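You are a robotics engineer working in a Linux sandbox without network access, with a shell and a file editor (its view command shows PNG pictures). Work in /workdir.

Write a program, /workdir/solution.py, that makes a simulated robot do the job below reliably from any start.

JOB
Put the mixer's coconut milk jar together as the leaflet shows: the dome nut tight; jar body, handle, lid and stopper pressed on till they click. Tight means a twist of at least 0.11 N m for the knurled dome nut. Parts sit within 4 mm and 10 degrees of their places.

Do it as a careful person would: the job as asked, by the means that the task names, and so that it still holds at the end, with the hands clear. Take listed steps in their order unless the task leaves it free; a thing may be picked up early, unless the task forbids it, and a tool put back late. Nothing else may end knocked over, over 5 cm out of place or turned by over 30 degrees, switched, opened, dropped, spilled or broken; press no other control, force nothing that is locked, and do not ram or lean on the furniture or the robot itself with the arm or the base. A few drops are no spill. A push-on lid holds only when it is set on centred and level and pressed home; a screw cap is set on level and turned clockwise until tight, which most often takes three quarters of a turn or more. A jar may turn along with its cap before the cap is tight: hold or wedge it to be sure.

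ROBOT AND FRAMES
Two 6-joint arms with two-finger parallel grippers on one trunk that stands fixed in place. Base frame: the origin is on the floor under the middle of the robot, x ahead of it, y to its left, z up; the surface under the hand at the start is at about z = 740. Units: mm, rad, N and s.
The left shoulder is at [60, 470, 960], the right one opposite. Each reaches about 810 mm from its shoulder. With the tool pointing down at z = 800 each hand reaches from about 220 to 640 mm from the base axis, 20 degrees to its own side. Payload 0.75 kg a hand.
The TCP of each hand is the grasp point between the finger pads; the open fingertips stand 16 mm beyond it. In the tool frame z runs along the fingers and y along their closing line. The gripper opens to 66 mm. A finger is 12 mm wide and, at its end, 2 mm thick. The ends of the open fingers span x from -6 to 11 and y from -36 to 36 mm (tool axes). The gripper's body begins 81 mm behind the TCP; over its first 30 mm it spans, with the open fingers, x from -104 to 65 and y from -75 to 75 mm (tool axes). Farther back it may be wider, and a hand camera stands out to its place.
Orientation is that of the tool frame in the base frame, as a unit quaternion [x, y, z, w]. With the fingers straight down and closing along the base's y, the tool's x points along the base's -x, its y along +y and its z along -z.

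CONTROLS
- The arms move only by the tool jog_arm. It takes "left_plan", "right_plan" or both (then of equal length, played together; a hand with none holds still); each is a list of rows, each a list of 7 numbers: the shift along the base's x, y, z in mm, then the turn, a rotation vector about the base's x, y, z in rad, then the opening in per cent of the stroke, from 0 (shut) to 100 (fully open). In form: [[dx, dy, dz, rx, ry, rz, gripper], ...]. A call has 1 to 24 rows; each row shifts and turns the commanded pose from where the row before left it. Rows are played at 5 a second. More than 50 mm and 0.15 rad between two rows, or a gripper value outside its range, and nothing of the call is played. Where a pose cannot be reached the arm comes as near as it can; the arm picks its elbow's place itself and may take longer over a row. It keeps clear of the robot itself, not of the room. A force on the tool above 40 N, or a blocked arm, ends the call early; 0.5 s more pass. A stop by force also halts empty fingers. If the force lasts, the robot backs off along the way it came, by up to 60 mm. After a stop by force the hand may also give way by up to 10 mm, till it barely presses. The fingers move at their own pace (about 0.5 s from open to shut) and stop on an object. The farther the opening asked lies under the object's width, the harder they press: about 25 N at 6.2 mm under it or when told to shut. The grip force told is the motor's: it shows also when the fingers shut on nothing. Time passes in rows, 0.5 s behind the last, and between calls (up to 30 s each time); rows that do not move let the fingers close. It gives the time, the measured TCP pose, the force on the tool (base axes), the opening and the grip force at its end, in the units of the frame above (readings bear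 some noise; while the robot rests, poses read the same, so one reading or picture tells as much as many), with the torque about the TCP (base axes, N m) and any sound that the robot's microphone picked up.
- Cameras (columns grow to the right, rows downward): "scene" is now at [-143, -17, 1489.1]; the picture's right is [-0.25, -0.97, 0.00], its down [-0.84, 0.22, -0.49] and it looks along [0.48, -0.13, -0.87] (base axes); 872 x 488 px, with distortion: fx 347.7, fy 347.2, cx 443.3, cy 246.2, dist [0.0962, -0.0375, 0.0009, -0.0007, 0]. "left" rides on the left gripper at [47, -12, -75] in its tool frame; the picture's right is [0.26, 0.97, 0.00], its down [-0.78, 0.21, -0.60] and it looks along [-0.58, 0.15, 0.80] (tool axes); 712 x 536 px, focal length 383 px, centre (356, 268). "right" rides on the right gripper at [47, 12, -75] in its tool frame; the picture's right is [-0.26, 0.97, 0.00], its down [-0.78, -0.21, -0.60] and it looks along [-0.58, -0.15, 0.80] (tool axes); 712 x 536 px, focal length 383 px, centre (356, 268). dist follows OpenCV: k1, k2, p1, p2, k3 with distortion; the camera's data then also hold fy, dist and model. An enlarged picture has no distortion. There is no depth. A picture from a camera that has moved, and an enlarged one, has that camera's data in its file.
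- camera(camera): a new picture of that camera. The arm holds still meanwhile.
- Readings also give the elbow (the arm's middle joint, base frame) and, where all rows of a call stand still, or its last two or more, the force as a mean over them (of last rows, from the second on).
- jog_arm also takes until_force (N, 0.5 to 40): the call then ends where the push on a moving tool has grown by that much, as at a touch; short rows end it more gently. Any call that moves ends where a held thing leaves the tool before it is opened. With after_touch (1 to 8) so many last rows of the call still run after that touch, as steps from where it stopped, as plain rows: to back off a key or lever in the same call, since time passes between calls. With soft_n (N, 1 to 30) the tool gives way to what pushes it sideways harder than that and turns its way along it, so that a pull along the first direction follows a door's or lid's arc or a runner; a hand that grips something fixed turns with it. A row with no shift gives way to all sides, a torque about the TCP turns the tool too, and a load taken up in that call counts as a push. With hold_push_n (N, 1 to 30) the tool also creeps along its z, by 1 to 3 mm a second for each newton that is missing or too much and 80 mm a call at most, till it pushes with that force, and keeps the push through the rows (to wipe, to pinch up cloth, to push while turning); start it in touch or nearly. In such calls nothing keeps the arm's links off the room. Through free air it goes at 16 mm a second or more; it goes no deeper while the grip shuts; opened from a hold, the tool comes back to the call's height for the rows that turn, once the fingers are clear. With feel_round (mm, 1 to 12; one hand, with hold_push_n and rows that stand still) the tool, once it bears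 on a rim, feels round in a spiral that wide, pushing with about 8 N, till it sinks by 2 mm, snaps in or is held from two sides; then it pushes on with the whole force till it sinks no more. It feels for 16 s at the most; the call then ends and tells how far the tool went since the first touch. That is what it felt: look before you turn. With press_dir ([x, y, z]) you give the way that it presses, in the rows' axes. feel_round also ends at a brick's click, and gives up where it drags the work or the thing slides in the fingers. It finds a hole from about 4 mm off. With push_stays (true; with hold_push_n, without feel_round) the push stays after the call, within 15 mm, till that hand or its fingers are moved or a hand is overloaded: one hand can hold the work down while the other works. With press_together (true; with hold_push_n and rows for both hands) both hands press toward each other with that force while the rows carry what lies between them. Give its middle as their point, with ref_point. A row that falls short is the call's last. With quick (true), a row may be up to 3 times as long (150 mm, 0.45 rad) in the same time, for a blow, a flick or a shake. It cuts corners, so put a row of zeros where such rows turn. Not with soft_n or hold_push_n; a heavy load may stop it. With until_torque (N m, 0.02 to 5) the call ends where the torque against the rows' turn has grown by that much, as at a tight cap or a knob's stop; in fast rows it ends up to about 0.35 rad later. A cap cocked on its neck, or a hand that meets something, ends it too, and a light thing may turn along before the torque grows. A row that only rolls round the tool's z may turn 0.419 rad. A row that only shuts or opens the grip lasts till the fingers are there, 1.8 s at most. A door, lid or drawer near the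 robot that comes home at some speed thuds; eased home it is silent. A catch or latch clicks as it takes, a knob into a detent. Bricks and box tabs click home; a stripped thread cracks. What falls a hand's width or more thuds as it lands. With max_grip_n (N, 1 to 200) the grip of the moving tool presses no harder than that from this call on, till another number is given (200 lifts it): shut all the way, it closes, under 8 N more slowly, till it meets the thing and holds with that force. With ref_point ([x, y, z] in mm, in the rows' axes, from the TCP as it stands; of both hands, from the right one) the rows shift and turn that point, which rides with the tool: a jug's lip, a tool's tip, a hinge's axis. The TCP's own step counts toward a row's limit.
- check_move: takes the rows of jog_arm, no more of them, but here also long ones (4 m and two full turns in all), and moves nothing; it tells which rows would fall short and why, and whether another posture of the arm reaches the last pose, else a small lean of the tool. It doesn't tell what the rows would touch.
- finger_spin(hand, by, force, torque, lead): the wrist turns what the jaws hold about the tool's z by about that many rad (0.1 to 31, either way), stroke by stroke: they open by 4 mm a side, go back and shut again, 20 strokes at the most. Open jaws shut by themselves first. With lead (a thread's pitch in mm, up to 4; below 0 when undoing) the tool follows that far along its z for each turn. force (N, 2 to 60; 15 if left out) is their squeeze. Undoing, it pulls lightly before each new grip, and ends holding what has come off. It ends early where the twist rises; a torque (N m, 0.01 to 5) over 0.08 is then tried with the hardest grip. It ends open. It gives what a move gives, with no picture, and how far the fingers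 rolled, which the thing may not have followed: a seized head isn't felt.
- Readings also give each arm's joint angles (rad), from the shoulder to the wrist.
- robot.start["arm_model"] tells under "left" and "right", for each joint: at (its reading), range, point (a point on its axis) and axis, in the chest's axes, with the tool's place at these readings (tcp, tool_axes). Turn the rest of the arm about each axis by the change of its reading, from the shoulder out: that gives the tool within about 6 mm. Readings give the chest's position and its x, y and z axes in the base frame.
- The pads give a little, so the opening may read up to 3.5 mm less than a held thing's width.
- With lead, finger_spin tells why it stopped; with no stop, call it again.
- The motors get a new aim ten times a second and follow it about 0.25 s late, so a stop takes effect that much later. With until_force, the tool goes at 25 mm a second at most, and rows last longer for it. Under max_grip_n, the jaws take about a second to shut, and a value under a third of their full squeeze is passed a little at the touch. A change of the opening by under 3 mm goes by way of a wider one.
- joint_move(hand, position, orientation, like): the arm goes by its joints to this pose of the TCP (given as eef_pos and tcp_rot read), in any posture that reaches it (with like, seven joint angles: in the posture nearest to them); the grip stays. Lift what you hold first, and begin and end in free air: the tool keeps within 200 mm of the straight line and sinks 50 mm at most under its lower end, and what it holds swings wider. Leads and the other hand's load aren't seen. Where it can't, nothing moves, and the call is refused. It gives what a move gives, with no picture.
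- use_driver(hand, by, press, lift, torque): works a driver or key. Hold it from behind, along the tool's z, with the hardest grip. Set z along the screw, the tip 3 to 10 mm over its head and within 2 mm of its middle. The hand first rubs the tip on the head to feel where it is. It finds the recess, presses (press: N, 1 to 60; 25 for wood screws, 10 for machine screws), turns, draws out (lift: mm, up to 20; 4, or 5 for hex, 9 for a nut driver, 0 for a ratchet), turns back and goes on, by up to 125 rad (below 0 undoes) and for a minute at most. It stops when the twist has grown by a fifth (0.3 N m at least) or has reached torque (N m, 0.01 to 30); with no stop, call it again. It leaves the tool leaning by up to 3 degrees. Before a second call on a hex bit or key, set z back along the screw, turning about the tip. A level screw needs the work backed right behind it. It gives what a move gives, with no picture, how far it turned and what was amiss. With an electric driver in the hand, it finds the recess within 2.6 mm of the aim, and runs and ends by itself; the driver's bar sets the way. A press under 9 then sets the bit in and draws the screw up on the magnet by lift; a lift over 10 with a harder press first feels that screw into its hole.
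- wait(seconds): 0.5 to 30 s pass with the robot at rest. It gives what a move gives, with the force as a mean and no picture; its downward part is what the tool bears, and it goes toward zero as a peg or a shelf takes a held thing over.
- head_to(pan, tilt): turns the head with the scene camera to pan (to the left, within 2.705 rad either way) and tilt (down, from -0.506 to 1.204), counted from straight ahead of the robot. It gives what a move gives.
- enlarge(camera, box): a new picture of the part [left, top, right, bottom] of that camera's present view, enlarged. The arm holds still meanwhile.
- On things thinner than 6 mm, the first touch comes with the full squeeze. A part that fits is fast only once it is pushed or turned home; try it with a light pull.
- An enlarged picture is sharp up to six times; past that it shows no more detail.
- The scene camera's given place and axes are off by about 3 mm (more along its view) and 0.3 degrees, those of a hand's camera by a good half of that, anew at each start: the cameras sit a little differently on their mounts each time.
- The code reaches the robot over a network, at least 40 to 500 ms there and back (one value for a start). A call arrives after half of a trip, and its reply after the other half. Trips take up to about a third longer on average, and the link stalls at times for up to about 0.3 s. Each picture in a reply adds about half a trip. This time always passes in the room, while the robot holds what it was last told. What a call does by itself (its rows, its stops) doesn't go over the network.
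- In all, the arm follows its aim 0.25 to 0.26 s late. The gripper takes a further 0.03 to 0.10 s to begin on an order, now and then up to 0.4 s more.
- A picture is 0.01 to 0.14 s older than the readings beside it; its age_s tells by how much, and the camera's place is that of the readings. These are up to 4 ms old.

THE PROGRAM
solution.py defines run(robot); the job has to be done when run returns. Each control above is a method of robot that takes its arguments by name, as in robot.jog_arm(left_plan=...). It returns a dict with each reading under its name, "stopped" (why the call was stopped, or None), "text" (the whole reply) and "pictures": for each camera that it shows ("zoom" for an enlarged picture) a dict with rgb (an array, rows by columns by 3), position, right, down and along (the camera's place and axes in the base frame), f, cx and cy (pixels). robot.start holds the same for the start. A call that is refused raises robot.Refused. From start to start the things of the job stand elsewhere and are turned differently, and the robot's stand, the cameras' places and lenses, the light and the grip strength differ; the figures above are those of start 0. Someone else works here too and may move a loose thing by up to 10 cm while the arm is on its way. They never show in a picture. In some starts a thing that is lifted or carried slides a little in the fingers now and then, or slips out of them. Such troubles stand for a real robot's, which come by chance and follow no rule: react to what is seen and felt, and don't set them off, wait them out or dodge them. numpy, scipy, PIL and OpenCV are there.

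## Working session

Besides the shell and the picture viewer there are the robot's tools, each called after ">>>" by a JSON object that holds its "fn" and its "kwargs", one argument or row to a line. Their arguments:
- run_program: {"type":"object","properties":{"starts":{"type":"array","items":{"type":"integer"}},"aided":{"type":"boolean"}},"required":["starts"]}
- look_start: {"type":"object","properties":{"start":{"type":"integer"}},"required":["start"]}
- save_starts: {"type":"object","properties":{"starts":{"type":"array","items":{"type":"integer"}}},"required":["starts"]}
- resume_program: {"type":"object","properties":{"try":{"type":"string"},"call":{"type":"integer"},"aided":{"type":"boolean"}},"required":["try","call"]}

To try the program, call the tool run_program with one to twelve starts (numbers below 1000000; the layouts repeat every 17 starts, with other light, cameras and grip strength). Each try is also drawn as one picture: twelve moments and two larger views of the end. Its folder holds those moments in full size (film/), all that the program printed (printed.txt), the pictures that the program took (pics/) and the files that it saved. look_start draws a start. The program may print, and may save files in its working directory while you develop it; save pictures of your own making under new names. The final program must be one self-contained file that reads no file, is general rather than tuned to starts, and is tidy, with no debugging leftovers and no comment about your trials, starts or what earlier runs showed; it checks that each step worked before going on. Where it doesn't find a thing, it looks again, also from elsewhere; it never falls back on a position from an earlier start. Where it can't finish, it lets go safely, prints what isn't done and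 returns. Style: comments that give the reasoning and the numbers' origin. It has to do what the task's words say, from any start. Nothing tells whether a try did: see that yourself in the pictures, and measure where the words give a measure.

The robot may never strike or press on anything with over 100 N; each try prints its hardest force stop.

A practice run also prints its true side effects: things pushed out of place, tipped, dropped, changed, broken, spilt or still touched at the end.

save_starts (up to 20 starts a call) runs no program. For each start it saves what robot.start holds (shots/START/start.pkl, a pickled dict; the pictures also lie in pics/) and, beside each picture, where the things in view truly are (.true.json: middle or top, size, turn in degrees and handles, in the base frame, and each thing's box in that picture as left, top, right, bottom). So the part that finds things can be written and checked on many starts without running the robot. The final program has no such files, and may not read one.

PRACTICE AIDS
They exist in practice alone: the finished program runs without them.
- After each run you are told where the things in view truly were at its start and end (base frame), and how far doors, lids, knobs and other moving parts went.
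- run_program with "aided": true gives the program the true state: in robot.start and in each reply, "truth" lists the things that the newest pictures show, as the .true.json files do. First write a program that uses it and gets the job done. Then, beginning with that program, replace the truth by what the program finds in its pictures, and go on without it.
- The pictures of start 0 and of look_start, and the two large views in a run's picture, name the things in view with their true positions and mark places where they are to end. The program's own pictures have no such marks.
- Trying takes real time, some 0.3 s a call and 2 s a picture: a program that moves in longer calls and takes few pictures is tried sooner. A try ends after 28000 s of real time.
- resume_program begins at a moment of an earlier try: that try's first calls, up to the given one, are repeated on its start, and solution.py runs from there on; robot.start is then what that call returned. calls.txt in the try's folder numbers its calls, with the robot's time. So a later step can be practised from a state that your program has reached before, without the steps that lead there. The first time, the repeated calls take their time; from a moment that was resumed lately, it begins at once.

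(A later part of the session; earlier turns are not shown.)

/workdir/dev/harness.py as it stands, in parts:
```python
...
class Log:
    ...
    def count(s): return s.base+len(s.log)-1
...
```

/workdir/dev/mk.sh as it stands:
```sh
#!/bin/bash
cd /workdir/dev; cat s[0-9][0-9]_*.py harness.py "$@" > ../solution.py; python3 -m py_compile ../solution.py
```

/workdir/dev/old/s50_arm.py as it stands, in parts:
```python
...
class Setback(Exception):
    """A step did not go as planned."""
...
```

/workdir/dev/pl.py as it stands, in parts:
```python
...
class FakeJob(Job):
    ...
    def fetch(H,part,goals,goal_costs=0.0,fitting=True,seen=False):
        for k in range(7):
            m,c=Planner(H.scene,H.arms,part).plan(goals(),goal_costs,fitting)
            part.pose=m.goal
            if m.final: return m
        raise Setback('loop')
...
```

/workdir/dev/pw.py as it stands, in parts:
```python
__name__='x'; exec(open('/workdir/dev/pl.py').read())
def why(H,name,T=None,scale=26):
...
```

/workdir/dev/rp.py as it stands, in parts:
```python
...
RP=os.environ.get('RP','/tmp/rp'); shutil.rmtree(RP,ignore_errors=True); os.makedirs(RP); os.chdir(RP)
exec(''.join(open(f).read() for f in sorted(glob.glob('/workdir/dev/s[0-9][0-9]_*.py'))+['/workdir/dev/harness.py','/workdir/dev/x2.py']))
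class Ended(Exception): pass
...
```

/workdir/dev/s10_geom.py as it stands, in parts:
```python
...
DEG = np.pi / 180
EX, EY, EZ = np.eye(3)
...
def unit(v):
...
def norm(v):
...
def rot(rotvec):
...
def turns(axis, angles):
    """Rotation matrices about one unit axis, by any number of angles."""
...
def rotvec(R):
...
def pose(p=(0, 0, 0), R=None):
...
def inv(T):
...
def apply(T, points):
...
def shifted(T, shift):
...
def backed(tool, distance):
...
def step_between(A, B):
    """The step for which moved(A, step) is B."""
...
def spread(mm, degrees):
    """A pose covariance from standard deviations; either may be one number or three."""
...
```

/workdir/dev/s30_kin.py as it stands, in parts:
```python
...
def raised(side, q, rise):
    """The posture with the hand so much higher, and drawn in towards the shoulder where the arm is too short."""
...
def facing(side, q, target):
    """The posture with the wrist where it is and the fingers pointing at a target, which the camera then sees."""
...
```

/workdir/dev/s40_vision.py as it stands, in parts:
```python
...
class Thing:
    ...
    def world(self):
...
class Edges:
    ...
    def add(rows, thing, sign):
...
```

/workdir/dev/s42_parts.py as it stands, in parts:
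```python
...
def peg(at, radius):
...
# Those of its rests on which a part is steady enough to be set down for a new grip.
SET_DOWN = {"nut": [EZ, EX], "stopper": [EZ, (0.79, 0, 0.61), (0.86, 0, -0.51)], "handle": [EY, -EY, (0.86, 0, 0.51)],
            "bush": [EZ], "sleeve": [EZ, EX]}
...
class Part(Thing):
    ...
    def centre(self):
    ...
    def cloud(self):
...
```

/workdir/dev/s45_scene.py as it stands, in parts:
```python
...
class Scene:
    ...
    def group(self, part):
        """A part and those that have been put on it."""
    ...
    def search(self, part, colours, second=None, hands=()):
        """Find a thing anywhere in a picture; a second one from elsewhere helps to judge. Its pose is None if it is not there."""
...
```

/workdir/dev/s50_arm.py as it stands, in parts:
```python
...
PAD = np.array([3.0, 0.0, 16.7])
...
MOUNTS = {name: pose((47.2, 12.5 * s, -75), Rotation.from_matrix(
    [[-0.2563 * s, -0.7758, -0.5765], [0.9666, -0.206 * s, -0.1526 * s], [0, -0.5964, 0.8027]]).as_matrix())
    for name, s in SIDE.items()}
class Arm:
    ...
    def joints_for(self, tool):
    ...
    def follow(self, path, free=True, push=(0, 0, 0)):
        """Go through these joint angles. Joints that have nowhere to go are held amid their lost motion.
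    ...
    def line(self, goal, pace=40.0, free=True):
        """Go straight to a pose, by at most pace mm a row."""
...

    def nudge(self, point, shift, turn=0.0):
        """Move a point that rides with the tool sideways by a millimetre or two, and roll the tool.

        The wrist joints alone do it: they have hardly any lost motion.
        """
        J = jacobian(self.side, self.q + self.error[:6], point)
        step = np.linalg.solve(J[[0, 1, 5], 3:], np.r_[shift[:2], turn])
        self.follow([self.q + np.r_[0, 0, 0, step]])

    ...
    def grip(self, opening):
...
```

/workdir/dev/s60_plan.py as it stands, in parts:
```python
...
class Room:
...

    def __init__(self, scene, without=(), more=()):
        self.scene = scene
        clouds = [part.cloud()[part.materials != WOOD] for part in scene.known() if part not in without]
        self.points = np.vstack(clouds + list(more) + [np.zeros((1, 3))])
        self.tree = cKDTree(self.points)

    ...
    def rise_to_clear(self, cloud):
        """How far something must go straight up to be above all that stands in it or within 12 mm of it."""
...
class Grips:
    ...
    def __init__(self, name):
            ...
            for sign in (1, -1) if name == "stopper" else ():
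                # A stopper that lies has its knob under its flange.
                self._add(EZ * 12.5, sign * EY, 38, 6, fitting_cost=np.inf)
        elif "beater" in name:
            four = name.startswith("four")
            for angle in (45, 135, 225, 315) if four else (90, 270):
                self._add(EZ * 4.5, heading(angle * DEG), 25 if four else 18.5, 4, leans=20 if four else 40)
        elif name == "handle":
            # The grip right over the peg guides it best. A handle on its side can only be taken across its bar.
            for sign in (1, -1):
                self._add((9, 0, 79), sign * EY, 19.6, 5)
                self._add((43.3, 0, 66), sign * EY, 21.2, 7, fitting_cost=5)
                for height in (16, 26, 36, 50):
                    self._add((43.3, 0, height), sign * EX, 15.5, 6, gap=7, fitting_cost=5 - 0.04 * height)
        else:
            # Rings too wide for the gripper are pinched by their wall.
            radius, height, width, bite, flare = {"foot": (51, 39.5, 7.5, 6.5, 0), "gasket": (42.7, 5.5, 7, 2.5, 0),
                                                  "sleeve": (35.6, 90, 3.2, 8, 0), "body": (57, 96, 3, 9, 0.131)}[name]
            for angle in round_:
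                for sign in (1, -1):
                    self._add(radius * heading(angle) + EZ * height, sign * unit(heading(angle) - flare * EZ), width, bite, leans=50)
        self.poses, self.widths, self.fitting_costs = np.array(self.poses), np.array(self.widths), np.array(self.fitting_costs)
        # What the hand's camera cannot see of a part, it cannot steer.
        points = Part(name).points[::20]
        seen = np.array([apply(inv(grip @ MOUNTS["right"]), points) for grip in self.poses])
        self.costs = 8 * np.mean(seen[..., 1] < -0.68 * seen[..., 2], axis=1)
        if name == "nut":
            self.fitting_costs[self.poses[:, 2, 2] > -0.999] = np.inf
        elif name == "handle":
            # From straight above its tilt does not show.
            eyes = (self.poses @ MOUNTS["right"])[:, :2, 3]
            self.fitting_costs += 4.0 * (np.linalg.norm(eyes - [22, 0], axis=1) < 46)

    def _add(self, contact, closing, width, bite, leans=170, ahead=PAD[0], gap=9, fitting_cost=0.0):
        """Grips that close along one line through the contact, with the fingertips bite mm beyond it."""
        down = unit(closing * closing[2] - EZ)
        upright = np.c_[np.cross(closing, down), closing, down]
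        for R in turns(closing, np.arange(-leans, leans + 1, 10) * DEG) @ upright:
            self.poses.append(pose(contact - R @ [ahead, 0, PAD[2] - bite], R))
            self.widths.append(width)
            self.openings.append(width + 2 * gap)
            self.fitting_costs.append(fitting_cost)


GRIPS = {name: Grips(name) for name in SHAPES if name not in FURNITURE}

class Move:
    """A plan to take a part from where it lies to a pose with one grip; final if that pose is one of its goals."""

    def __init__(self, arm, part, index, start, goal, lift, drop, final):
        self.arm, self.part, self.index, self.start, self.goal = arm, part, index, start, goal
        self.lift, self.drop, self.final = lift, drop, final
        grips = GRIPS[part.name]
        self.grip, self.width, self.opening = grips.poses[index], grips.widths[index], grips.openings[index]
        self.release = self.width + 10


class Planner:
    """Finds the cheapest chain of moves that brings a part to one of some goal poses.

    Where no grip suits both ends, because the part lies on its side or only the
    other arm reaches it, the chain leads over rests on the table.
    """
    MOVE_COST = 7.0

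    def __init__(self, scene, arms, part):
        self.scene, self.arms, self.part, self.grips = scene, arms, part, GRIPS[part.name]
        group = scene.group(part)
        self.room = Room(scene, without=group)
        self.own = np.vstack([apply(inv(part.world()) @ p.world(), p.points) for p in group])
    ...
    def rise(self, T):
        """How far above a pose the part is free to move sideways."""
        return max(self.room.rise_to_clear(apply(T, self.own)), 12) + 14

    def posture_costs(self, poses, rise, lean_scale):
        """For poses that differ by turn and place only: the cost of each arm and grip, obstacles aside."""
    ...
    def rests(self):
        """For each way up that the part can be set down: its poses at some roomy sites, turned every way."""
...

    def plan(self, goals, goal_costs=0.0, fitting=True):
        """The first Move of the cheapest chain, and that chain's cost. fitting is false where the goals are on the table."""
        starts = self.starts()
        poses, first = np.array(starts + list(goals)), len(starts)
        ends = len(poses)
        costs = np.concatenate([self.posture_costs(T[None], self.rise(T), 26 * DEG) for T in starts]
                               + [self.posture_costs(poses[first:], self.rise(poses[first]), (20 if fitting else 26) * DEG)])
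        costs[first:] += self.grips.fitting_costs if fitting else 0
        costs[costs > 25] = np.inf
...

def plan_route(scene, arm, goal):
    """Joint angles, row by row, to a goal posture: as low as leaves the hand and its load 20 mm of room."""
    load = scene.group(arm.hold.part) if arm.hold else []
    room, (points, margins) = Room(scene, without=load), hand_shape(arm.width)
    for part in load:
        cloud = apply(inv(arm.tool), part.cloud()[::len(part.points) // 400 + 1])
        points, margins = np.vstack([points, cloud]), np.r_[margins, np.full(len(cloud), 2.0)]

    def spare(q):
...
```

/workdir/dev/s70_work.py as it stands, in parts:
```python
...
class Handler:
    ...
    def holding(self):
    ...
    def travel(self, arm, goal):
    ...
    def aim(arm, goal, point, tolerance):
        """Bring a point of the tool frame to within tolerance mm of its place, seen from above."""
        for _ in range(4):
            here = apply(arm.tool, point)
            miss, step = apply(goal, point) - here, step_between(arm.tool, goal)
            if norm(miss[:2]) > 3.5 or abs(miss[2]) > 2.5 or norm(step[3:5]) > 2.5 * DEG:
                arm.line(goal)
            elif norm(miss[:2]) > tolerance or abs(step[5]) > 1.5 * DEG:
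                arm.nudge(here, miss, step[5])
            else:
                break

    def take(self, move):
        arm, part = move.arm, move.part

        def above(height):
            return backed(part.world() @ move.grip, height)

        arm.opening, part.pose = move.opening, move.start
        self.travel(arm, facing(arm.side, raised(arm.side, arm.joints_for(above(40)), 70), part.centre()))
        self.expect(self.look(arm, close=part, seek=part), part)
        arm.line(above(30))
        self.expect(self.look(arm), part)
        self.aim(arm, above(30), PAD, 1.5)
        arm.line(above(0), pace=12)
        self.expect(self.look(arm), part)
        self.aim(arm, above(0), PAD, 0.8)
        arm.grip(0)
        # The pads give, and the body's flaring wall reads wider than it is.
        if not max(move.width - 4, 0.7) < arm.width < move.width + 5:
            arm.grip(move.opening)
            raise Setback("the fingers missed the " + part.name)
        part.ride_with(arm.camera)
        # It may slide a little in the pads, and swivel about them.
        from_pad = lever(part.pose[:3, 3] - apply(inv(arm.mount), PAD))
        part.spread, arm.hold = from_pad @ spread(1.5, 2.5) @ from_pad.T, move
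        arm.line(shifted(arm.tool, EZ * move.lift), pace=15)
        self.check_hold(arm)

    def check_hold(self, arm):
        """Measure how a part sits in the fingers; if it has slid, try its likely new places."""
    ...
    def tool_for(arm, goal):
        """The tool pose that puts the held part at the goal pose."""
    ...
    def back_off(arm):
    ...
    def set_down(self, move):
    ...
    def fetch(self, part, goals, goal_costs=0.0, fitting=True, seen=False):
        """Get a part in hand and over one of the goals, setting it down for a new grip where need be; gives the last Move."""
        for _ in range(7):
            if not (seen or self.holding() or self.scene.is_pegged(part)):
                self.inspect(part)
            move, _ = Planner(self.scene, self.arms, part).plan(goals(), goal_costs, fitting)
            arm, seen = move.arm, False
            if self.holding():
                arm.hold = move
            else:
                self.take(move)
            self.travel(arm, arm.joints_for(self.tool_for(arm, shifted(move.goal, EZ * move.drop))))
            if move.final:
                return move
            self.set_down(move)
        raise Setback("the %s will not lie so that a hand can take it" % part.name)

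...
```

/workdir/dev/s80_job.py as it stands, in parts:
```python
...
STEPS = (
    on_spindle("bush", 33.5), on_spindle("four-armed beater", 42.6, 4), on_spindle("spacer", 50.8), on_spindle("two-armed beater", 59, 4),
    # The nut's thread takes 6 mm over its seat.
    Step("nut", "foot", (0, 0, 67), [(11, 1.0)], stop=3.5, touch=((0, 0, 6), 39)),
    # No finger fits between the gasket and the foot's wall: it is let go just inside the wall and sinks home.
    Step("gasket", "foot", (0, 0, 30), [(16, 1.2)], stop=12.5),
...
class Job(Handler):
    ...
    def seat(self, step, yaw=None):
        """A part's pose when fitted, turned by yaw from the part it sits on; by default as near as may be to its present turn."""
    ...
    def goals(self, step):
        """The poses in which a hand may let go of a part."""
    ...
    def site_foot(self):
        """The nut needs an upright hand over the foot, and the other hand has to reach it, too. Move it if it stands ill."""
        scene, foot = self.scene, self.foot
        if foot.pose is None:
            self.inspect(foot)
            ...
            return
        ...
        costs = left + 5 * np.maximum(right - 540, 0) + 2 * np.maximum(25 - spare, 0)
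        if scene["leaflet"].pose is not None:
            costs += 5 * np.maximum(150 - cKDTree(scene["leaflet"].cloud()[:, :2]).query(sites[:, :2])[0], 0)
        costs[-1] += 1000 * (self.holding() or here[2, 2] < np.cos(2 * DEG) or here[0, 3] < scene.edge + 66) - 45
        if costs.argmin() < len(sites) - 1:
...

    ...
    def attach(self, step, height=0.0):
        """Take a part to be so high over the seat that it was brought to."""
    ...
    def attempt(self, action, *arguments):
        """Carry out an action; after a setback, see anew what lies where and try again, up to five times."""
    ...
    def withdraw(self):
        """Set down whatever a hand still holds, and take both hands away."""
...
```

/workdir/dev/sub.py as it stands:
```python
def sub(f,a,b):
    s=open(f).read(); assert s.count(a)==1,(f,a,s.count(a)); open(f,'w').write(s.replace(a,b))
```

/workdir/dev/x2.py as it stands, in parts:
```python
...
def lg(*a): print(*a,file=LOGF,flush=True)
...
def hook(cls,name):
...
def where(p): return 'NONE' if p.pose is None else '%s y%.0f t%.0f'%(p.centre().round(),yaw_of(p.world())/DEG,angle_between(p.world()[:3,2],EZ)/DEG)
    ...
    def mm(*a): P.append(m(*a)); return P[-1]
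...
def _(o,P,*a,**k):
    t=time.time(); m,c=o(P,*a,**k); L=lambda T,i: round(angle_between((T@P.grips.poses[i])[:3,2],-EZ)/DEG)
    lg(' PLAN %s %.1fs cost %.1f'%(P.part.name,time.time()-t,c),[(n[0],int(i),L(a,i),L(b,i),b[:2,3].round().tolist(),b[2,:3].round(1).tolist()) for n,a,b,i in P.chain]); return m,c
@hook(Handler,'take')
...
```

```bash
cd /workdir/dev; cat > /tmp/ed.py <<'E'
exec(open('/workdir/dev/sub.py').read())
sub('/workdir/dev/s60_plan.py','''            # The grip right over the peg guides it best. A handle on its side can only be taken across its bar.
            for sign in (1, -1):
                self._add((9, 0, 79), sign * EY, 19.6, 5)
                self._add((43.3, 0, 66), sign * EY, 21.2, 7, fitting_cost=5)
                for height in (16, 26, 36, 50):
                    self._add((43.3, 0, height), sign * EX, 15.5, 6, gap=7, fitting_cost=5 - 0.04 * height)
''','''            for sign in (1, -1):
                # The nearer a grip is to the peg, the better it guides it.
                for x in (9, 19, 29):
                    self._add((x, 0, 79), sign * EY, 19.6, 5, fitting_cost=0.1 * (x - 9))
                self._add((43.3, 0, 55), sign * EY, 21.2, 7, fitting_cost=5)
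                # A handle on its side is taken across its bar, or from its top to the peg's end.
                self._add((43.3, 0, 50), sign * EX, 15.5, 6, fitting_cost=np.inf)
                self._add((6, 0, 70.2), sign * EZ, 31.5, 5, fitting_cost=np.inf)
''')
sub('/workdir/dev/s60_plan.py','''        down = unit(closing * closing[2] - EZ)
''','''        down = unit(closing * closing[2] - EZ) if abs(closing[2]) < 1 else EX
''')
sub('/workdir/dev/s42_parts.py','''"handle": [EY, -EY, (0.86, 0, 0.51)],''','''"handle": [EY, -EY, -EX, (0.86, 0, 0.51)],''')
E
python3 /tmp/ed.py; export OMP_NUM_THREADS=1; (RP=/tmp/rp2 python3 q1.py 29:handle 33:handle 17:handle 19:handle 21:handle 22:handle 32:handle > o1.txt 2>&1 &); time timeout 570 python3 q1.py 18:handle 20:handle 23:handle 24:handle 25:handle 26:handle 27:handle 28:handle ; sleep 10; cat o1.txt | grep -v "PLAN foot"
```

```text
#### 18
bodycosts [ 0.53  6.11 11.79  0.  ]
 PLAN handle 2.9s cost 46.6 [('l', 378, 20, 20, [490.0, 216.0], [0.0, 1.0, 0.0]), ('l', 187, 40, 50, [522.0, 203.0], [-1.0, 0.0, 0.0]), ('l', 301, 50, 40, [388.0, -94.0], [0.0, 0.0, 1.0])]
 PLAN handle 2.5s cost 38.0 [('l', 187, 40, 50, [522.0, 203.0], [-1.0, 0.0, 0.0]), ('l', 301, 50, 40, [388.0, -94.0], [0.0, 0.0, 1.0])]
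 PLAN handle 2.4s cost 24.8 [('l', 301, 50, 40, [388.0, -94.0], [0.0, 0.0, 1.0])]
#### 20
bodycosts [0.08 0.07 0.   0.03]
 PLAN handle 2.3s cost 42.5 [('r', 378, 20, 20, [478.0, -354.0], [0.0, 1.0, 0.0]), ('r', 187, 40, 50, [616.0, -442.0], [-1.0, 0.0, 0.0]), ('r', 300, 60, 30, [360.0, -129.0], [0.0, 0.0, 1.0])]
 PLAN handle 2.4s cost 34.0 [('r', 187, 40, 50, [616.0, -442.0], [-1.0, 0.0, 0.0]), ('r', 300, 60, 30, [360.0, -129.0], [0.0, 0.0, 1.0])]
 PLAN handle 2.4s cost 20.8 [('r', 300, 60, 30, [360.0, -129.0], [0.0, 0.0, 1.0])]
#### 23
bodycosts [0.61 0.01 0.   0.05]
 PLAN handle 3.3s cost 46.0 [('l', 379, 30, 30, [418.0, 19.0], [0.0, 1.0, 0.0]), ('r', 407, 40, 50, [426.0, -272.0], [-1.0, 0.0, 0.0]), ('r', 265, 60, 30, [311.0, -242.0], [0.0, 0.0, 1.0])]
 PLAN handle 2.6s cost 36.0 [('r', 407, 40, 50, [426.0, -272.0], [-1.0, 0.0, 0.0]), ('r', 265, 60, 30, [311.0, -242.0], [0.0, 0.0, 1.0])]
 PLAN handle 2.7s cost 22.8 [('r', 265, 60, 30, [311.0, -242.0], [0.0, 0.0, 1.0])]
#### 24
bodycosts [0.06 0.71 0.03 0.  ]
 PLAN handle 3.9s cost 42.2 [('l', 411, 1, 0, [402.0, 129.0], [0.0, 1.0, 0.0]), ('r', 407, 40, 50, [426.0, -302.0], [-1.0, 0.0, 0.0]), ('r', 300, 60, 30, [328.0, -169.0], [0.0, 0.0, 1.0])]
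 PLAN handle 2.4s cost 35.0 [('r', 407, 40, 50, [426.0, -302.0], [-1.0, 0.0, 0.0]), ('r', 300, 60, 30, [328.0, -169.0], [0.0, 0.0, 1.0])]
 PLAN handle 2.9s cost 20.8 [('r', 300, 60, 30, [328.0, -169.0], [0.0, 0.0, 1.0])]
#### 25
bodycosts [0.14 0.01 0.   0.21]
 PLAN handle 2.1s cost 43.0 [('r', 374, 20, 20, [595.0, -115.0], [0.0, 1.0, 0.0]), ('r', 407, 40, 50, [553.0, -412.0], [-1.0, 0.0, 0.0]), ('r', 300, 60, 30, [328.0, -124.0], [0.0, 0.0, 1.0])]
 PLAN handle 2.3s cost 34.0 [('r', 407, 40, 50, [553.0, -412.0], [-1.0, 0.0, 0.0]), ('r', 300, 60, 30, [328.0, -124.0], [0.0, 0.0, 1.0])]
 PLAN handle 2.3s cost 20.9 [('r', 300, 60, 30, [328.0, -124.0], [0.0, 0.0, 1.0])]
#### 26
bodycosts [1.57 1.44 0.   0.4 ]
 PLAN handle 2.2s cost 42.6 [('l', 376, 0, 0, [556.0, 136.0], [0.0, 1.0, 0.0]), ('l', 407, 40, 50, [456.0, 137.0], [-1.0, 0.0, 0.0]), ('l', 300, 60, 30, [328.0, -109.0], [0.0, 0.0, 1.0])]
 PLAN handle 2.3s cost 34.9 [('l', 407, 40, 50, [456.0, 137.0], [-1.0, 0.0, 0.0]), ('l', 300, 60, 30, [328.0, -109.0], [0.0, 0.0, 1.0])]
 PLAN handle 2.0s cost 21.5 [('l', 300, 60, 30, [328.0, -109.0], [0.0, 0.0, 1.0])]
#### 27
bodycosts [0.   0.44 0.1  0.09]
 PLAN handle 3.1s cost 51.4 [('l', 150, 20, 20, [305.0, 314.0], [0.0, 1.0, 0.0]), ('l', 187, 40, 50, [612.0, 248.0], [-1.0, 0.0, 0.0]), ('l', 236, 0, 0, [498.0, 45.0], [-1.0, 0.0, 0.0]), ('r', 300, 60, 30, [434.0, -197.0], [0.0, 0
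 PLAN handle 3.2s cost 41.8 [('l', 187, 40, 50, [612.0, 248.0], [-1.0, 0.0, 0.0]), ('l', 236, 0, 0, [498.0, 45.0], [-1.0, 0.0, 0.0]), ('r', 300, 60, 30, [434.0, -197.0], [0.0, 0.0, 1.0])]
 PLAN handle 2.4s cost 28.6 [('l', 236, 0, 0, [498.0, 45.0], [-1.0, 0.0, 0.0]), ('r', 300, 60, 30, [434.0, -197.0], [0.0, 0.0, 1.0])]
 PLAN handle 2.8s cost 21.6 [('r', 300, 60, 30, [434.0, -197.0], [0.0, 0.0, 1.0])]
#### 28
bodycosts [0.05 3.46 0.01 0.  ]
 PLAN handle 2.9s cost 46.2 [('l', 179, 27, 40, [274.0, -116.0], [0.0, 1.0, 0.0]), ('r', 406, 50, 40, [574.0, -426.0], [-1.0, 0.0, 0.0]), ('r', 300, 60, 30, [531.0, -137.0], [0.0, 0.0, 1.0])]
 PLAN handle 2.3s cost 34.8 [('r', 406, 50, 40, [574.0, -426.0], [-1.0, 0.0, 0.0]), ('r', 300, 60, 30, [531.0, -137.0], [0.0, 0.0, 1.0])]
 PLAN handle 3.1s cost 20.9 [('r', 300, 60, 30, [531.0, -137.0], [0.0, 0.0, 1.0])]

#### 29
bodycosts [3.08 2.65 0.   1.31]
 PLAN handle 3.6s cost 44.6 [('l', 410, 10, 10, [511.0, 181.0], [0.0, 1.0, 0.0]), ('l', 187, 40, 50, [351.0, 152.0], [-1.0, 0.0, 0.0]), ('l', 265, 60, 30, [328.0, -124.0], [0.0, 0.0, 1.0])]
 PLAN handle 2.1s cost 37.1 [('l', 187, 40, 50, [351.0, 152.0], [-1.0, 0.0, 0.0]), ('l', 265, 60, 30, [328.0, -124.0], [0.0, 0.0, 1.0])]
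 PLAN handle 3.1s cost 23.8 [('l', 265, 60, 30, [328.0, -124.0], [0.0, 0.0, 1.0])]
#### 33
bodycosts [0.   0.03 0.11 0.  ]
 PLAN handle 2.8s cost 41.6 [('l', 187, 40, 50, [303.0, -202.0], [-1.0, 0.0, 0.0]), ('r', 192, 0, 0, [376.0, -277.0], [-1.0, 0.0, 0.0]), ('r', 300, 60, 30, [529.0, -137.0], [0.0, 0.0, 1.0])]
 PLAN handle 2.2s cost 28.0 [('r', 192, 0, 0, [376.0, -277.0], [-1.0, 0.0, 0.0]), ('r', 300, 60, 30, [529.0, -137.0], [0.0, 0.0, 1.0])]
 PLAN handle 3.3s cost 20.9 [('r', 300, 60, 30, [529.0, -137.0], [0.0, 0.0, 1.0])]
#### 17
bodycosts [ 0.03  0.   28.86  0.12]
 PLAN handle 2.0s cost 31.1 [('r', 321, 50, 51, [522.0, -336.0], [0.9, 0.0, 0.5]), ('r', 17, 59, 0, [388.0, -56.0], [0.0, 0.0, 1.0])]
 PLAN handle 2.1s cost 12.7 [('r', 17, 59, 0, [388.0, -56.0], [0.0, 0.0, 1.0])]
#### 19
bodycosts [ 0.    1.5  14.58 42.84]
 PLAN handle 2.4s cost 17.2 [('l', 92, 9, 50, [330.0, 19.0], [0.0, 0.0, 1.0])]
#### 21
bodycosts [5.95 6.93 0.01 0.  ]
 PLAN handle 1.7s cost 13.3 [('r', 295, 40, 20, [378.0, -154.0], [0.0, 0.0, 1.0])]
#### 22
bodycosts [19.57  0.    0.15 17.17]
 PLAN handle 1.0s cost 12.7 [('l', 17, 58, 0, [328.0, 19.0], [0.0, 0.0, 1.0])]
#### 32
bodycosts [40.27 40.27  0.    0.62]
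 PLAN handle 1.8s cost 19.7 [('l', 93, 3, 60, [417.0, -118.0], [0.0, 0.0, 1.0])]

real	3m21.324s
user	3m19.274s
sys	0m0.899s
```

```bash
cd /workdir/dev; cat > /tmp/ed.py <<'E'
exec(open('/workdir/dev/sub.py').read())
f='/workdir/dev/s60_plan.py'
t=open(f).read()
a=t.index("            for sign in (1, -1):\n                # The nearer a grip"); b=t.index("        else:\n            # Rings too wide")
t=t[:a]+'''            # Only a grip right over the peg guides it well enough. A handle on its side can only be taken across its bar.
            for sign in (1, -1):
                self._add((9, 0, 79), sign * EY, 19.6, 5)
                self._add((43.3, 0, 50), sign * EY, 21.2, 7, fitting_cost=np.inf)
                for height in (30, 46):
                    self._add((43.3, 0, height), sign * EX, 15.5, 6, fitting_cost=np.inf)
'''+t[b:]
t=t.replace(" if abs(closing[2]) < 1 else EX","").replace("ahead=PAD[0], gap=9, fitting_cost","ahead=PAD[0], fitting_cost").replace("self.openings.append(width + 2 * gap)","self.openings.append(width + 18)")
t=t.replace("self.fitting_costs += 4.0 * (np.linalg.norm(eyes - [22, 0], axis=1) < 46)","self.fitting_costs += 4.0 * (np.abs(eyes_x - 22) < 45)").replace("eyes = (self.poses @ MOUNTS[\"right\"])[:, :2, 3]","eyes_x = (self.poses @ MOUNTS[\"right\"])[:, 0, 3]")
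a=t.index("class Move:"); b=t.index("class Planner:")
t=t[:a]+'''class Move:
    """A plan to take a part from one pose to another with one grip. It ends at a goal (final), in the air or on the table."""

    def __init__(self, arm, part, index, start, goal, lift, drop, final, in_air):
        self.arm, self.part, self.index, self.start, self.goal = arm, part, index, start, goal
        self.lift, self.drop, self.final, self.in_air = lift, drop, final, in_air
        grips = GRIPS[part.name]
        self.grip, self.width, self.opening = grips.poses[index], grips.widths[index], grips.openings[index]
        self.release = self.width + 10


'''+t[b:]
t=t.replace('''    other arm reaches it, the chain leads over rests on the table.''','''    other arm reaches it, the chain leads over rests on the table or from hand to hand.''')
a=t.index("    def plan(self, goals"); b=t.index("def plan_route")
t=t[:a]+'''    def handovers(self):
        """The handle alone has room for two hands: poses in the air, and for each the grips' costs and the arm that gives.

        One hand holds its bar from the side and the other takes its top from
        above. Both lean in by 45 degrees, which keeps them 30 mm apart or more.
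        """
        along, top = self.grips.poses[:, 2, 2], np.isfinite(self.grips.fitting_costs)
        for k, arm in enumerate(self.arms if self.part.name == "handle" else []):
            for R in rot(-EX * arm.side * 45 * DEG) @ turns(EZ, np.arange(4) * 90 * DEG):
                T = pose([380, 0, 970] - R @ self.part.middle, R)
                costs = self.posture_costs(T[None], 30, 45 * DEG)[0]
                costs[k, top | (along < -0.2) | (along > 0.6)] = costs[1 - k, ~top | (along > -0.9)] = np.inf
                yield T, np.where(costs < 4, costs, np.inf), k

    def plan(self, goals, goal_costs=0.0, fitting=True):
        """The Moves of the cheapest chain, and its cost. fitting is false where the goals are on the table."""
        starts = self.starts()
        poses, first = np.array(starts + list(goals)), len(starts)
        ends = len(poses)
        costs = np.concatenate([self.posture_costs(T[None], self.rise(T), 26 * DEG) for T in starts]
                               + [self.posture_costs(poses[first:], self.rise(poses[first]), (20 if fitting else 26) * DEG)])
        costs[first:] += self.grips.fitting_costs if fitting else 0
        costs[costs > 25] = np.inf
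        values, givers = np.r_[np.full(first, np.inf), np.ones(ends - first) * goal_costs], {}
        for node, index in zip(*np.nonzero(np.isfinite(costs).any(axis=1))):
            costs[node, :, index] += self.crowding(poses[node], index)
        for k, arm in enumerate(self.arms):
            if arm.hold is not None and arm.hold.part is self.part:
                costs[0] = np.inf
                costs[0, k, arm.hold.index] = 0
        chain, cost = self._cheapest(costs, values, first, givers)
        if cost > 2 * self.MOVE_COST + np.min(values):
            for T, in_air, givers[len(poses)] in self.handovers():
                poses, costs = np.concatenate([poses, [T]]), np.concatenate([costs, [in_air]])
            for family in self.rests():
                poses, costs = np.concatenate([poses, family]), np.concatenate([costs, self.posture_costs(family, 30, 26 * DEG)])
            values, done = np.r_[values, np.full(len(poses) - ends, np.inf)], set()
            # Obstacles at the rests are costly to check, so that is done only for the chain that is ahead.
            while True:
                chain, cost = self._cheapest(costs, values, first, givers)
                unchecked = {(node, index) for a, _, index, b in chain for node in (a, b) if node >= ends} - done
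                if not unchecked:
                    break
                for node, index in unchecked:
                    crowding = self.crowding(poses[node], index)
                    costs[slice(None) if self.fouled[index] else node, :, index] += crowding
                done |= unchecked
        if not chain:
            raise Setback("no hand has a way to bring the %s to its place" % self.part.name)
        return [Move(self.arms[k], self.part, index, poses[a], poses[b], self.rise(poses[a]), self.rise(poses[b]), b < ends, b in givers)
                for a, k, index, b in chain], cost

    def _cheapest(self, costs, values, starts, givers):
        """Work back from the goals, a move at a time; gives (from, arm, grip, to) for each move from one of the first poses."""
        rounds, best = [], ([], np.inf)
        for _ in range(5):
            if best[1] < (len(rounds) + 1) * self.MOVE_COST:
                break
            landing = costs + values[:, None, None].astype(np.float32)
            for node, k in givers.items():
                landing[node, 1 - k] = np.inf
            taking = costs + landing.min(axis=0)
            for node, k in givers.items():
                taking[node, k] = np.inf
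            rounds.append((taking.reshape(len(costs), -1).argmin(axis=1), landing.argmin(axis=0)))
            values = taking.min(axis=(1, 2)) + self.MOVE_COST
            node = values[:starts].argmin()
            if values[node] < best[1]:
                chain, cost = [], values[node]
                for holds, targets in rounds[::-1]:
                    k, index = divmod(holds[node], costs.shape[2])
                    chain.append((node, k, index, targets[k, index]))
                    node = targets[k, index]
                best = (chain, cost)
        return best


'''+t[b:]
t=t.replace('''            for T, in_air, givers[len(poses)] in self.handovers():
                poses,''','''            for T, in_air, giver in self.handovers():
                givers[len(poses)] = giver
                poses,''')
t=t.replace('''        return max(self.room.rise_to_clear(apply(T, self.own)), 12) + 14''','''        return max(self.room.rise_to_clear(apply(T, self.own)), 12) + 14''')
t=t.replace('''    def __init__(self, scene, without=(), more=()):''','''    def __init__(self, scene, without=()):''').replace("clouds + list(more) + [np","clouds + [np")
open(f,'w').write(t)
sub('/workdir/dev/s42_parts.py','''"handle": [EY, -EY, -EX, (0.86, 0, 0.51)],''','''"handle": [EY, -EY, (0.86, 0, 0.51)],''')
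w='/workdir/dev/s70_work.py'
sub(w,'''        arm, part = move.arm, move.part

        def above(height):
            return backed(part.world() @ move.grip, height)

        arm.opening, part.pose = move.opening, move.start
        self.travel(arm, facing(arm.side, raised(arm.side, arm.joints_for(above(40)), 70), part.centre()))
''','''        """Take a part from where it lies, or from the other hand."""
        arm, part = move.arm, move.part
        giver = next((other for other in self.arms if other.hold), None)

        def above(height):
            return backed(part.world() @ move.grip, height)

        arm.opening = move.opening
        if giver:
            self.check_hold(giver)
            # Each hand's pose has an error of its own.
            part.spread = spread(5, 4)
            arm.follow(plan_route(self.scene, arm, arm.joints_for(above(85))))
        else:
            part.pose = move.start
            self.travel(arm, facing(arm.side, raised(arm.side, arm.joints_for(above(40)), 70), part.centre()))
''')
sub(w,'''            arm.grip(move.opening)
            raise Setback("the fingers missed the " + part.name)''','''            arm.grip(move.opening)
            self.back_off(arm)
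            raise Setback("the fingers missed the " + part.name)''')
sub(w,'''        arm.line(shifted(arm.tool, EZ * move.lift), pace=15)
        self.check_hold(arm)''','''        if giver:
            giver.hold = None
            giver.grip(giver.width + 18)
            giver.line(backed(giver.tool, 70), pace=15)
        else:
            arm.line(shifted(arm.tool, EZ * move.lift), pace=15)
        self.check_hold(arm)''')
sub(w,'''            move, _ = Planner(self.scene, self.arms, part).plan(goals(), goal_costs, fitting)
            arm, seen = move.arm, False
            if self.holding():
                arm.hold = move
            else:
                self.take(move)
            self.travel(arm, arm.joints_for(self.tool_for(arm, shifted(move.goal, EZ * move.drop))))
            if move.final:
                return move
            self.set_down(move)
''','''            moves, seen = Planner(self.scene, self.arms, part).plan(goals(), goal_costs, fitting)[0], False
            for move in moves:
                if move.arm.hold:
                    move.arm.hold = move
                else:
                    self.take(move)
                self.travel(move.arm, move.arm.joints_for(self.tool_for(move.arm, shifted(move.goal, EZ * move.drop))))
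                if move.final:
                    return move
                if not move.in_air:
                    self.set_down(move)
                    break
''')
sub(w,'''            miss, step = apply(goal, point) - here, step_between(arm.tool, goal)
            if norm(miss[:2]) > 3.5 or abs(miss[2]) > 2.5 or norm(step[3:5]) > 2.5 * DEG:
                arm.line(goal)
            elif norm(miss[:2]) > tolerance or abs(step[5]) > 1.5 * DEG:
                arm.nudge(here, miss, step[5])''','''            miss, turn = apply(goal, point) - here, rotvec(inv(arm.tool) @ goal)
            if norm(miss[:2]) > 3.5 or abs(miss[2]) > 2.5 or norm(turn[:2]) > 2.5 * DEG:
                arm.line(goal)
            elif norm(miss[:2]) > tolerance or abs(turn[2]) > 1.5 * DEG:
                arm.nudge(here, miss, turn[2])''')
sub('/workdir/dev/s50_arm.py','''    def nudge(self, point, shift, turn=0.0):''','''    def nudge(self, point, shift, roll):''')
sub('/workdir/dev/s50_arm.py','''step = np.linalg.solve(J[[0, 1, 5], 3:], np.r_[shift[:2], turn])''','''step = np.linalg.solve(np.vstack([J[:2, 3:], self.tool[:3, 2] @ J[3:, 3:]]), np.r_[shift[:2], roll])''')
sub('/workdir/dev/x2.py','''[(n[0],int(i),L(a,i),L(b,i),b[:2,3].round().tolist(),b[2,:3].round(1).tolist()) for n,a,b,i in P.chain]''',"""' '.join('(%s %d %d>%d %s%s)'%(x.arm.name[0],x.index,L(x.start,x.index),L(x.goal,x.index),x.goal[:2,3].round(),' AIR' if x.in_air else '' if x.final else x.goal[2,:3].round(1)) for x in m)""")
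sub('/workdir/dev/pl.py','''            part.pose=m.goal
''','''            m=m[1] if m[0].in_air else m[0]; part.pose=m.goal
''')
E
python3 /tmp/ed.py; export OMP_NUM_THREADS=1; (RP=/tmp/rp2 python3 q1.py 29:handle 33:handle 17:handle 19:handle 21:handle 22:handle 32:handle 31:handle > o1.txt 2>&1 &); time timeout 570 python3 q1.py 18:handle 20:handle 23:handle 24:handle 25:handle 26:handle 27:handle 28:handle ; sleep 10; cat o1.txt | grep -v "PLAN foot"
```

```text
#### 18
bodycosts [5.64 5.65 0.   0.03]
 PLAN handle 1.0s cost 17.9 (l 77 10>55 [354.  30.] AIR) (r 17 45>0 [324. -30.])
#### 20
bodycosts [0.53 0.92 0.01 0.  ]
 PLAN handle 0.7s cost 16.6 (l 78 0>45 [354.  30.] AIR) (r 17 45>0 [ 426. -192.])
#### 23
bodycosts [0.   0.07 0.13 0.01]
 PLAN handle 1.3s cost 17.8 (l 77 10>55 [354.  30.] AIR) (r 17 45>0 [ 345. -118.])
#### 24
bodycosts [0. 0. 0. 0.]
FAIL no hand has a way to bring the handle to its place
#### 25
bodycosts [0.   0.81 6.24 6.14]
 PLAN handle 0.6s cost 25.4 (r 115 20>20 [ 437. -359.][0. 1. 0.]) (r 79 10>35 [406. -30.] AIR) (l 17 45>0 [328.   4.])
 PLAN handle 0.7s cost 16.4 (r 79 10>35 [406. -30.] AIR) (l 17 45>0 [328.   4.])
#### 26
bodycosts [1.33 0.   0.04 0.11]
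 PLAN handle 0.9s cost 16.7 (l 78 0>45 [354.  30.] AIR) (r 17 45>0 [264. -45.])
#### 27
bodycosts [0.   0.03 0.11 0.15]
 PLAN handle 0.9s cost 27.5 (l 116 30>30 [305. 314.][0. 1. 0.]) (l 79 10>35 [354.  30.] AIR) (r 17 45>0 [ 434. -197.])
 PLAN handle 0.7s cost 16.1 (l 79 10>35 [354.  30.] AIR) (r 17 45>0 [ 434. -197.])
#### 28
bodycosts [0. 0. 0. 0.]
FAIL no hand has a way to bring the handle to its place

#### 29
bodycosts [0.41 0.05 0.1  0.  ]
 PLAN handle 0.9s cost 16.1 (l 79 9>35 [354.  30.] AIR) (r 17 45>0 [392. -60.])
#### 33
bodycosts [1.94 5.47 0.   0.04]
 PLAN handle 1.0s cost 16.5 (l 79 10>35 [354.  30.] AIR) (r 17 45>0 [ 405. -103.])
#### 17
bodycosts [ 0.    0.02 37.8   0.08]
 PLAN handle 0.9s cost 22.2 (l 181 50>65 [380.  12.] AIR) (r 17 45>0 [ 452. -120.])
#### 19
bodycosts [0.62 0.   3.89 7.11]
 PLAN handle 1.0s cost 23.4 (l 188 19>19 [467. 129.][0.9 0.  0.5]) (l 17 59>0 [266. -45.])
 PLAN handle 0.7s cost 13.0 (l 17 59>0 [266. -45.])
#### 21
bodycosts [5.42 5.71 0.   0.01]
 PLAN handle 0.9s cost 14.5 (r 19 40>20 [314. -90.])
#### 22
bodycosts [13.02  0.    0.15 12.98]
 PLAN handle 0.4s cost 12.7 (l 17 58>0 [328.  19.])
#### 32
bodycosts [2.16 5.3  0.19 0.  ]
 PLAN handle 1.0s cost 17.8 (l 60 23>35 [380.  12.] AIR) (r 17 45>0 [ 462. -197.])
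#### 31
bodycosts [ 0.07  0.01 44.94  0.  ]
 PLAN handle 1.1s cost 15.1 (r 18 49>10 [ 437. -135.])

real	1m15.945s
user	1m14.891s
sys	0m0.202s
```

```bash
cd /workdir/dev; cat > q2.py <<'E'
import sys; sys.argv=sys.argv[:1]
exec(open('/workdir/dev/q1.py').read())
for s in (24,28):
    H=FakeJob(s); H.site_foot()
    for st in STEPS[:8]: H.brought[st]=inv(H.foot.world())@H.seat(st); H.attach(st)
    P=why(H,'handle'); print(H.scene['handle'].pose[2,:3])
G=P.grips
for T,c,k in P.handovers():
    print(k,T[2,:3],[(int(i),round(float(c[k,i]),1)) for i in np.flatnonzero(np.isfinite(c[k]))],'|',[(int(i),round(float(c[1-k,i]),1)) for i in np.flatnonzero(np.isfinite(c[1-k]))])
print([(i,round(G.costs[i],1)) for i in (78,96,113,131,218,236,253,271)])
E
OMP_NUM_THREADS=1 python3 q2.py | cut -c1-400
```

```text
handle [353.  32. 763.] y-174 t91 rise 93 finite [24 26] fouled 2 ok 0
   77 [0.14 0.31] lean 9 crowd inf [-7.28  3.67] body [ 65.   -17.33 -98.  ]
   78 [0.2  0.15] lean 1 crowd inf [-6.18  4.51] body [ 65.    17.33 -98.  ]
   79 [inf 0.3] lean 11 crowd inf [-4.9   3.75] large board [-28.    29.73 -71.  ]
   112 [0.35 0.49] lean 9 crowd inf [-6.72  3.49] body [ 65.    17.33 -98.  ]
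   72 [5.35  inf] lean 59 crowd inf [-8.56  2.35] sleeve [  -3.2    46.88 -104.  ]
   73 [3.97  inf] lean 49 crowd inf [-8.3   2.11] body [ -44.   11. -115.]
   74 [2.82  inf] lean 39 crowd inf [-8.14  2.12] body [   5.2    46.88 -104.  ]
[-0.01  1.   -0.01]
handle [434.   2. 752.] y118 t85 rise 26 finite [12  0] fouled 0 ok 0
   78 [0.32  inf] lean 14 crowd inf [-8.02  3.63] body [ -11.6   -65.62 -104.  ]
   77 [0.63  inf] lean 20 crowd inf [-7.72  2.81] body [  -3.2   -65.62 -104.  ]
   112 [0.8 inf] lean 20 crowd inf [-8.61  4.21] body [  13.6   -65.62 -104.  ]
   113 [1.05  inf] lean 14 crowd inf [-8.26  5.04] body [  13.6   -65.62 -104.  ]
   76 [1.99  inf] lean 28 crowd inf [-7.68  2.2 ] body [  -3.2  -75.  -104. ]
   77 [0.63  inf] lean 20 crowd inf [-7.72  2.81] body [  -3.2   -65.62 -104.  ]
   78 [0.32  inf] lean 14 crowd inf [-8.02  3.63] body [ -11.6   -65.62 -104.  ]
[0.22 0.97 0.09]
0 [ 0.   -0.71  0.71] [(44, 4.0), (95, 2.5), (96, 3.1), (97, 3.4), (98, 3.8), (130, 0.7), (131, 1.1), (132, 1.6), (133, 2.1), (134, 2.8), (200, 3.5), (215, 2.9), (216, 2.2), (217, 1.6), (218, 1.0), (219, 0.6), (250, 2.9), (251, 2.4), (252, 2.1), (253, 1.6), (254, 0.9)] | [(15, 2.3), (16, 1.3), (17, 1.0), (18, 1.0), (19, 1.2), (156, 3.6), (157, 1.7), (158, 1.5), (159, 2.4)]
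0 [-0.71 -0.    0.71] [(40, 3.0), (41, 2.4), (42, 2.2), (43, 1.8), (44, 1.1), (79, 3.4), (114, 3.6), (200, 0.7), (201, 1.1), (202, 1.6), (203, 2.6), (204, 3.4)] | [(15, 0.4), (16, 0.7), (17, 1.1), (18, 1.6), (19, 2.1), (156, 4.0), (157, 1.6), (158, 0.6), (159, 0.3)]
0 [-0.    0.71  0.71] [(60, 3.5), (75, 2.9), (76, 2.2), (77, 1.6), (78, 1.0), (79, 0.6), (110, 2.9), (111, 2.3), (112, 1.8), (113, 1.4), (114, 0.8), (270, 1.5), (271, 1.9), (272, 2.6), (273, 2.9), (274, 3.2)] | [(15, 1.3), (16, 1.2), (17, 1.2), (18, 1.3), (19, 2.2), (156, 3.6), (157, 1.5), (158, 1.0), (159, 1.2)]
0 [0.71 0.   0.71] [(60, 0.7), (61, 1.1), (62, 1.6), (63, 2.1), (64, 2.8), (130, 3.5), (180, 3.3), (181, 2.6), (182, 2.2), (183, 2.0), (184, 1.6), (219, 3.4), (254, 3.7)] | [(15, 2.2), (16, 1.5), (17, 1.0), (18, 0.6), (19, 0.3), (155, 3.5), (156, 3.1), (157, 1.6), (158, 1.5), (159, 2.1)]
1 [0.   0.71 0.71] [(44, 4.0), (75, 2.9), (76, 2.2), (77, 1.6), (78, 1.0), (79, 0.6), (110, 2.9), (111, 2.3), (112, 1.8), (113, 1.3), (114, 0.8), (200, 3.5), (270, 1.5), (271, 1.9), (272, 2.5), (273, 2.9), (274, 3.2)] | [(15, 2.3), (16, 1.3), (17, 1.0), (18, 1.0), (19, 1.2), (156, 3.6), (157, 1.7), (158, 1.5), (159, 2.4)]
1 [0.71 0.   0.71] [(60, 0.7), (61, 1.1), (62, 1.6), (63, 2.1), (64, 2.8), (79, 3.4), (114, 3.6), (180, 3.3), (181, 2.6), (182, 2.2), (183, 2.0), (184, 1.6)] | [(15, 2.2), (16, 1.5), (17, 1.0), (18, 0.6), (19, 0.3), (155, 3.5), (156, 3.1), (157, 1.6), (158, 1.5), (159, 2.1)]
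1 [ 0.   -0.71  0.71] [(60, 3.5), (95, 2.5), (96, 3.1), (97, 3.5), (98, 3.8), (130, 0.7), (131, 1.1), (132, 1.6), (133, 2.1), (134, 2.8), (215, 2.9), (216, 2.2), (217, 1.6), (218, 1.0), (219, 0.6), (250, 2.9), (251, 2.4), (252, 2.1), (253, 1.6), (254, 0.9)] | [(15, 1.3), (16, 1.2), (17, 1.2), (18, 1.3), (19, 2.2), (156, 3.6), (157, 1.5), (158, 1.0), (159, 1.2)]
1 [-0.71 -0.    0.71] [(40, 3.0), (41, 2.4), (42, 2.2), (43, 1.8), (44, 1.1), (130, 3.5), (200, 0.7), (201, 1.1), (202, 1.6), (203, 2.6), (204, 3.4), (219, 3.4), (254, 3.7)] | [(15, 0.4), (16, 0.7), (17, 1.1), (18, 1.6), (19, 2.1), (156, 4.0), (157, 1.6), (158, 0.6), (159, 0.3)]
[(78, np.float64(0.0)), (96, np.float64(2.0)), (113, np.float64(0.3)), (131, np.float64(0.0)), (218, np.float64(0.0)), (236, np.float64(3.6)), (253, np.float64(0.5)), (271, np.float64(0.8))]
```

```bash
cd /workdir/dev; cat > /tmp/ed.py <<'E'
exec(open('/workdir/dev/sub.py').read())
f='/workdir/dev/s60_plan.py'
sub(f,'''            # Only a grip right over the peg guides it well enough. A handle on its side can only be taken across its bar.
''','''            # Only a grip right over the peg guides it well enough. One on its side is taken across its bar, or along its peg.
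''')
sub(f,'''                for height in (30, 46):
''','''                self._add((6, 0, 70.2), sign * EZ, 31.5, 5, fitting_cost=np.inf)
                for height in (30, 46):
''')
sub(f,'''        down = unit(closing * closing[2] - EZ)
''','''        down = unit(closing * closing[2] - EZ) if abs(closing[2]) < 1 else EX
''')
sub(f,'''        along, top = self.grips.poses[:, 2, 2], np.isfinite(self.grips.fitting_costs)
''','''        along, on_bar = self.grips.poses[:, 2, 2], np.isin(self.grips.widths, (15.5, 21.2))
        giving, taking = on_bar & (along > -0.2) & (along < 0.6), np.isfinite(self.grips.fitting_costs) & (along < -0.9)
''')
sub(f,'''costs[k, top | (along < -0.2) | (along > 0.6)] = costs[1 - k, ~top | (along > -0.9)] = np.inf''','''costs[k, ~giving] = costs[1 - k, ~taking] = np.inf''')
sub('/workdir/dev/s80_job.py','''        if scene["leaflet"].pose is not None:
            costs += 5 * np.maximum(150 - cKDTree(scene["leaflet"].cloud()[:, :2]).query(sites[:, :2])[0], 0)
''','''        # Handle and stopper are taken when the jar stands tall: its radius and half a hand's width come to 140 mm.
        for name, room, weight in (("leaflet", 150, 5), ("handle", 140, 2), ("stopper", 120, 1)):
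            if scene[name].pose is not None:
                costs += weight * np.maximum(room - cKDTree(scene[name].cloud()[:, :2]).query(sites[:, :2])[0], 0)
''')
E
python3 /tmp/ed.py; export OMP_NUM_THREADS=1; (RP=/tmp/rp2 python3 pl.py 17 18 19 20 21 22 23 24 25 > o1.txt 2>&1 &) ; time timeout 570 python3 pl.py 26 27 28 29 30 31 32 33 > o2.txt 2>&1;  cat o1.txt o2.txt
```

```text
real	9m30.019s
user	9m17.568s
sys	0m4.895s
```

```bash
cd /workdir/dev; while pgrep -f pl.py >/dev/null; do sleep 5; done; cat > plv.py <<'E'
import re
for f in ('pl17.txt','pl26.txt'):
    seen=set()
    for l in open(f):
        l=l.rstrip()
        if l.startswith('####'): seen=set(); print('\n'+l[5:],end=' ')
        elif 'FAIL' in l: print('\n   ',l,end='')
        elif 'PLAN' in l:
            n=l.split()[1]; c=float(re.search(r'cost (\S+)',l).group(1))
            if n in seen: continue
            seen.add(n); M=re.findall(r'\((\w) \d+ (\d+>\d+) \[(.*?)\]( AIR)?',l)
            if n=='foot': print('->',M[-1][2],end=' ')
            elif c>10 and n!='gasket' or c>18: print('|',n[:4],' '.join(a+b+d for a,b,_,d in M),end=' ')
        elif 'over' in l and int(l.split()[3])>0: print('| over',l.split()[1:4],end=' ')
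E
python3 plv.py
```

```text
start 17 edge 242.0 foot [450. -67. 779.] y77 t0 ->  403. -120. | slee l30>30 | body l31>31 | hand l40>55 AIR r45>0 | lid l40>40 
start 18 edge 242.0 foot [477. -47. 779.] y91 t0 -> 388. -30. | nut r20>20 r0>0 | hand l10>55 AIR r45>0 | stop r29>38 r32>20 
start 19 edge 244.0 foot [364. -83. 779.] y74 t0 -> 330. -75. | nut r0>0 r50>40 r0>0 | hand l9>50 | stop r30>30 
start 20 edge 290.0 foot [ 424. -128.  779.] y1 t0 | slee l10>10 r0>0 | body l40>41 | hand l0>45 AIR r45>0 | lid l40>40 | stop r40>40 
start 21 edge 292.0 foot [ 446. -120.  779.] y-3 t0 -> 378. -90. | nut r10>10 r0>0 | body l21>21 | hand r40>20 | lid l30>30 | stop r50>50 
start 22 edge 242.0 foot [ 420. -103.  779.] y-1 t0 -> 328. -45. | hand l58>0 
start 23 edge 242.0 foot [ 352. -229.  779.] y20 t0 | slee l4>0 r0>0 | hand l10>55 AIR r45>0 | lid r40>40 | stop r0>1 l31>38 r32>20 
start 24 edge 242.0 foot [ 473. -151.  779.] y12 t0 ->  328. -150. | nut r40>50 r0>0 r50>40 r0>0 | slee l25>30 | hand l1>45 AIR r45>0 | lid l40>40 
start 25 edge 242.0 foot [ 370. -125.  779.] y81 t0 -> 328. -60. | body l12>12 | hand r20>20 r10>35 AIR l45>0 
start 26 edge 242.0 foot [441. -68. 779.] y88 t0 Traceback (most recent call last):
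  File "/workdir/dev/plv.py", line 12, in <module>
    if n=='foot': print('->',M[-1][2],end=' ')
                             ~^^^^
IndexError: list index out of range
```

```bash
cd /workdir/dev; cat >> x2.py <<'E'
NSET=[0]; MAXSET=[5]
@hook(Handler,'recover')
def _(o,H):
    NSET[0]+=1
    if NSET[0]>MAXSET[0]: raise RuntimeError('dev abort')
    lg('RECOVER #%d'%RB.count()); o(H)
E
cat > eshort.py <<'E'
def main(rb):
    H=HH[0]=Job(rb); H.attempt(H.survey); H.attempt(H.site_foot)
    for step in STEPS[7:]:
        H.heard_before=len(H.link.catches); H.attempt(H.fit_part,step); H.done.append(step)
    H.withdraw(); lg('END',H.link.catches,RB.count(),RB.clock); print(H.link.catches)
E
./mk.sh x2.py eshort.py
```

```text
(no output)
```

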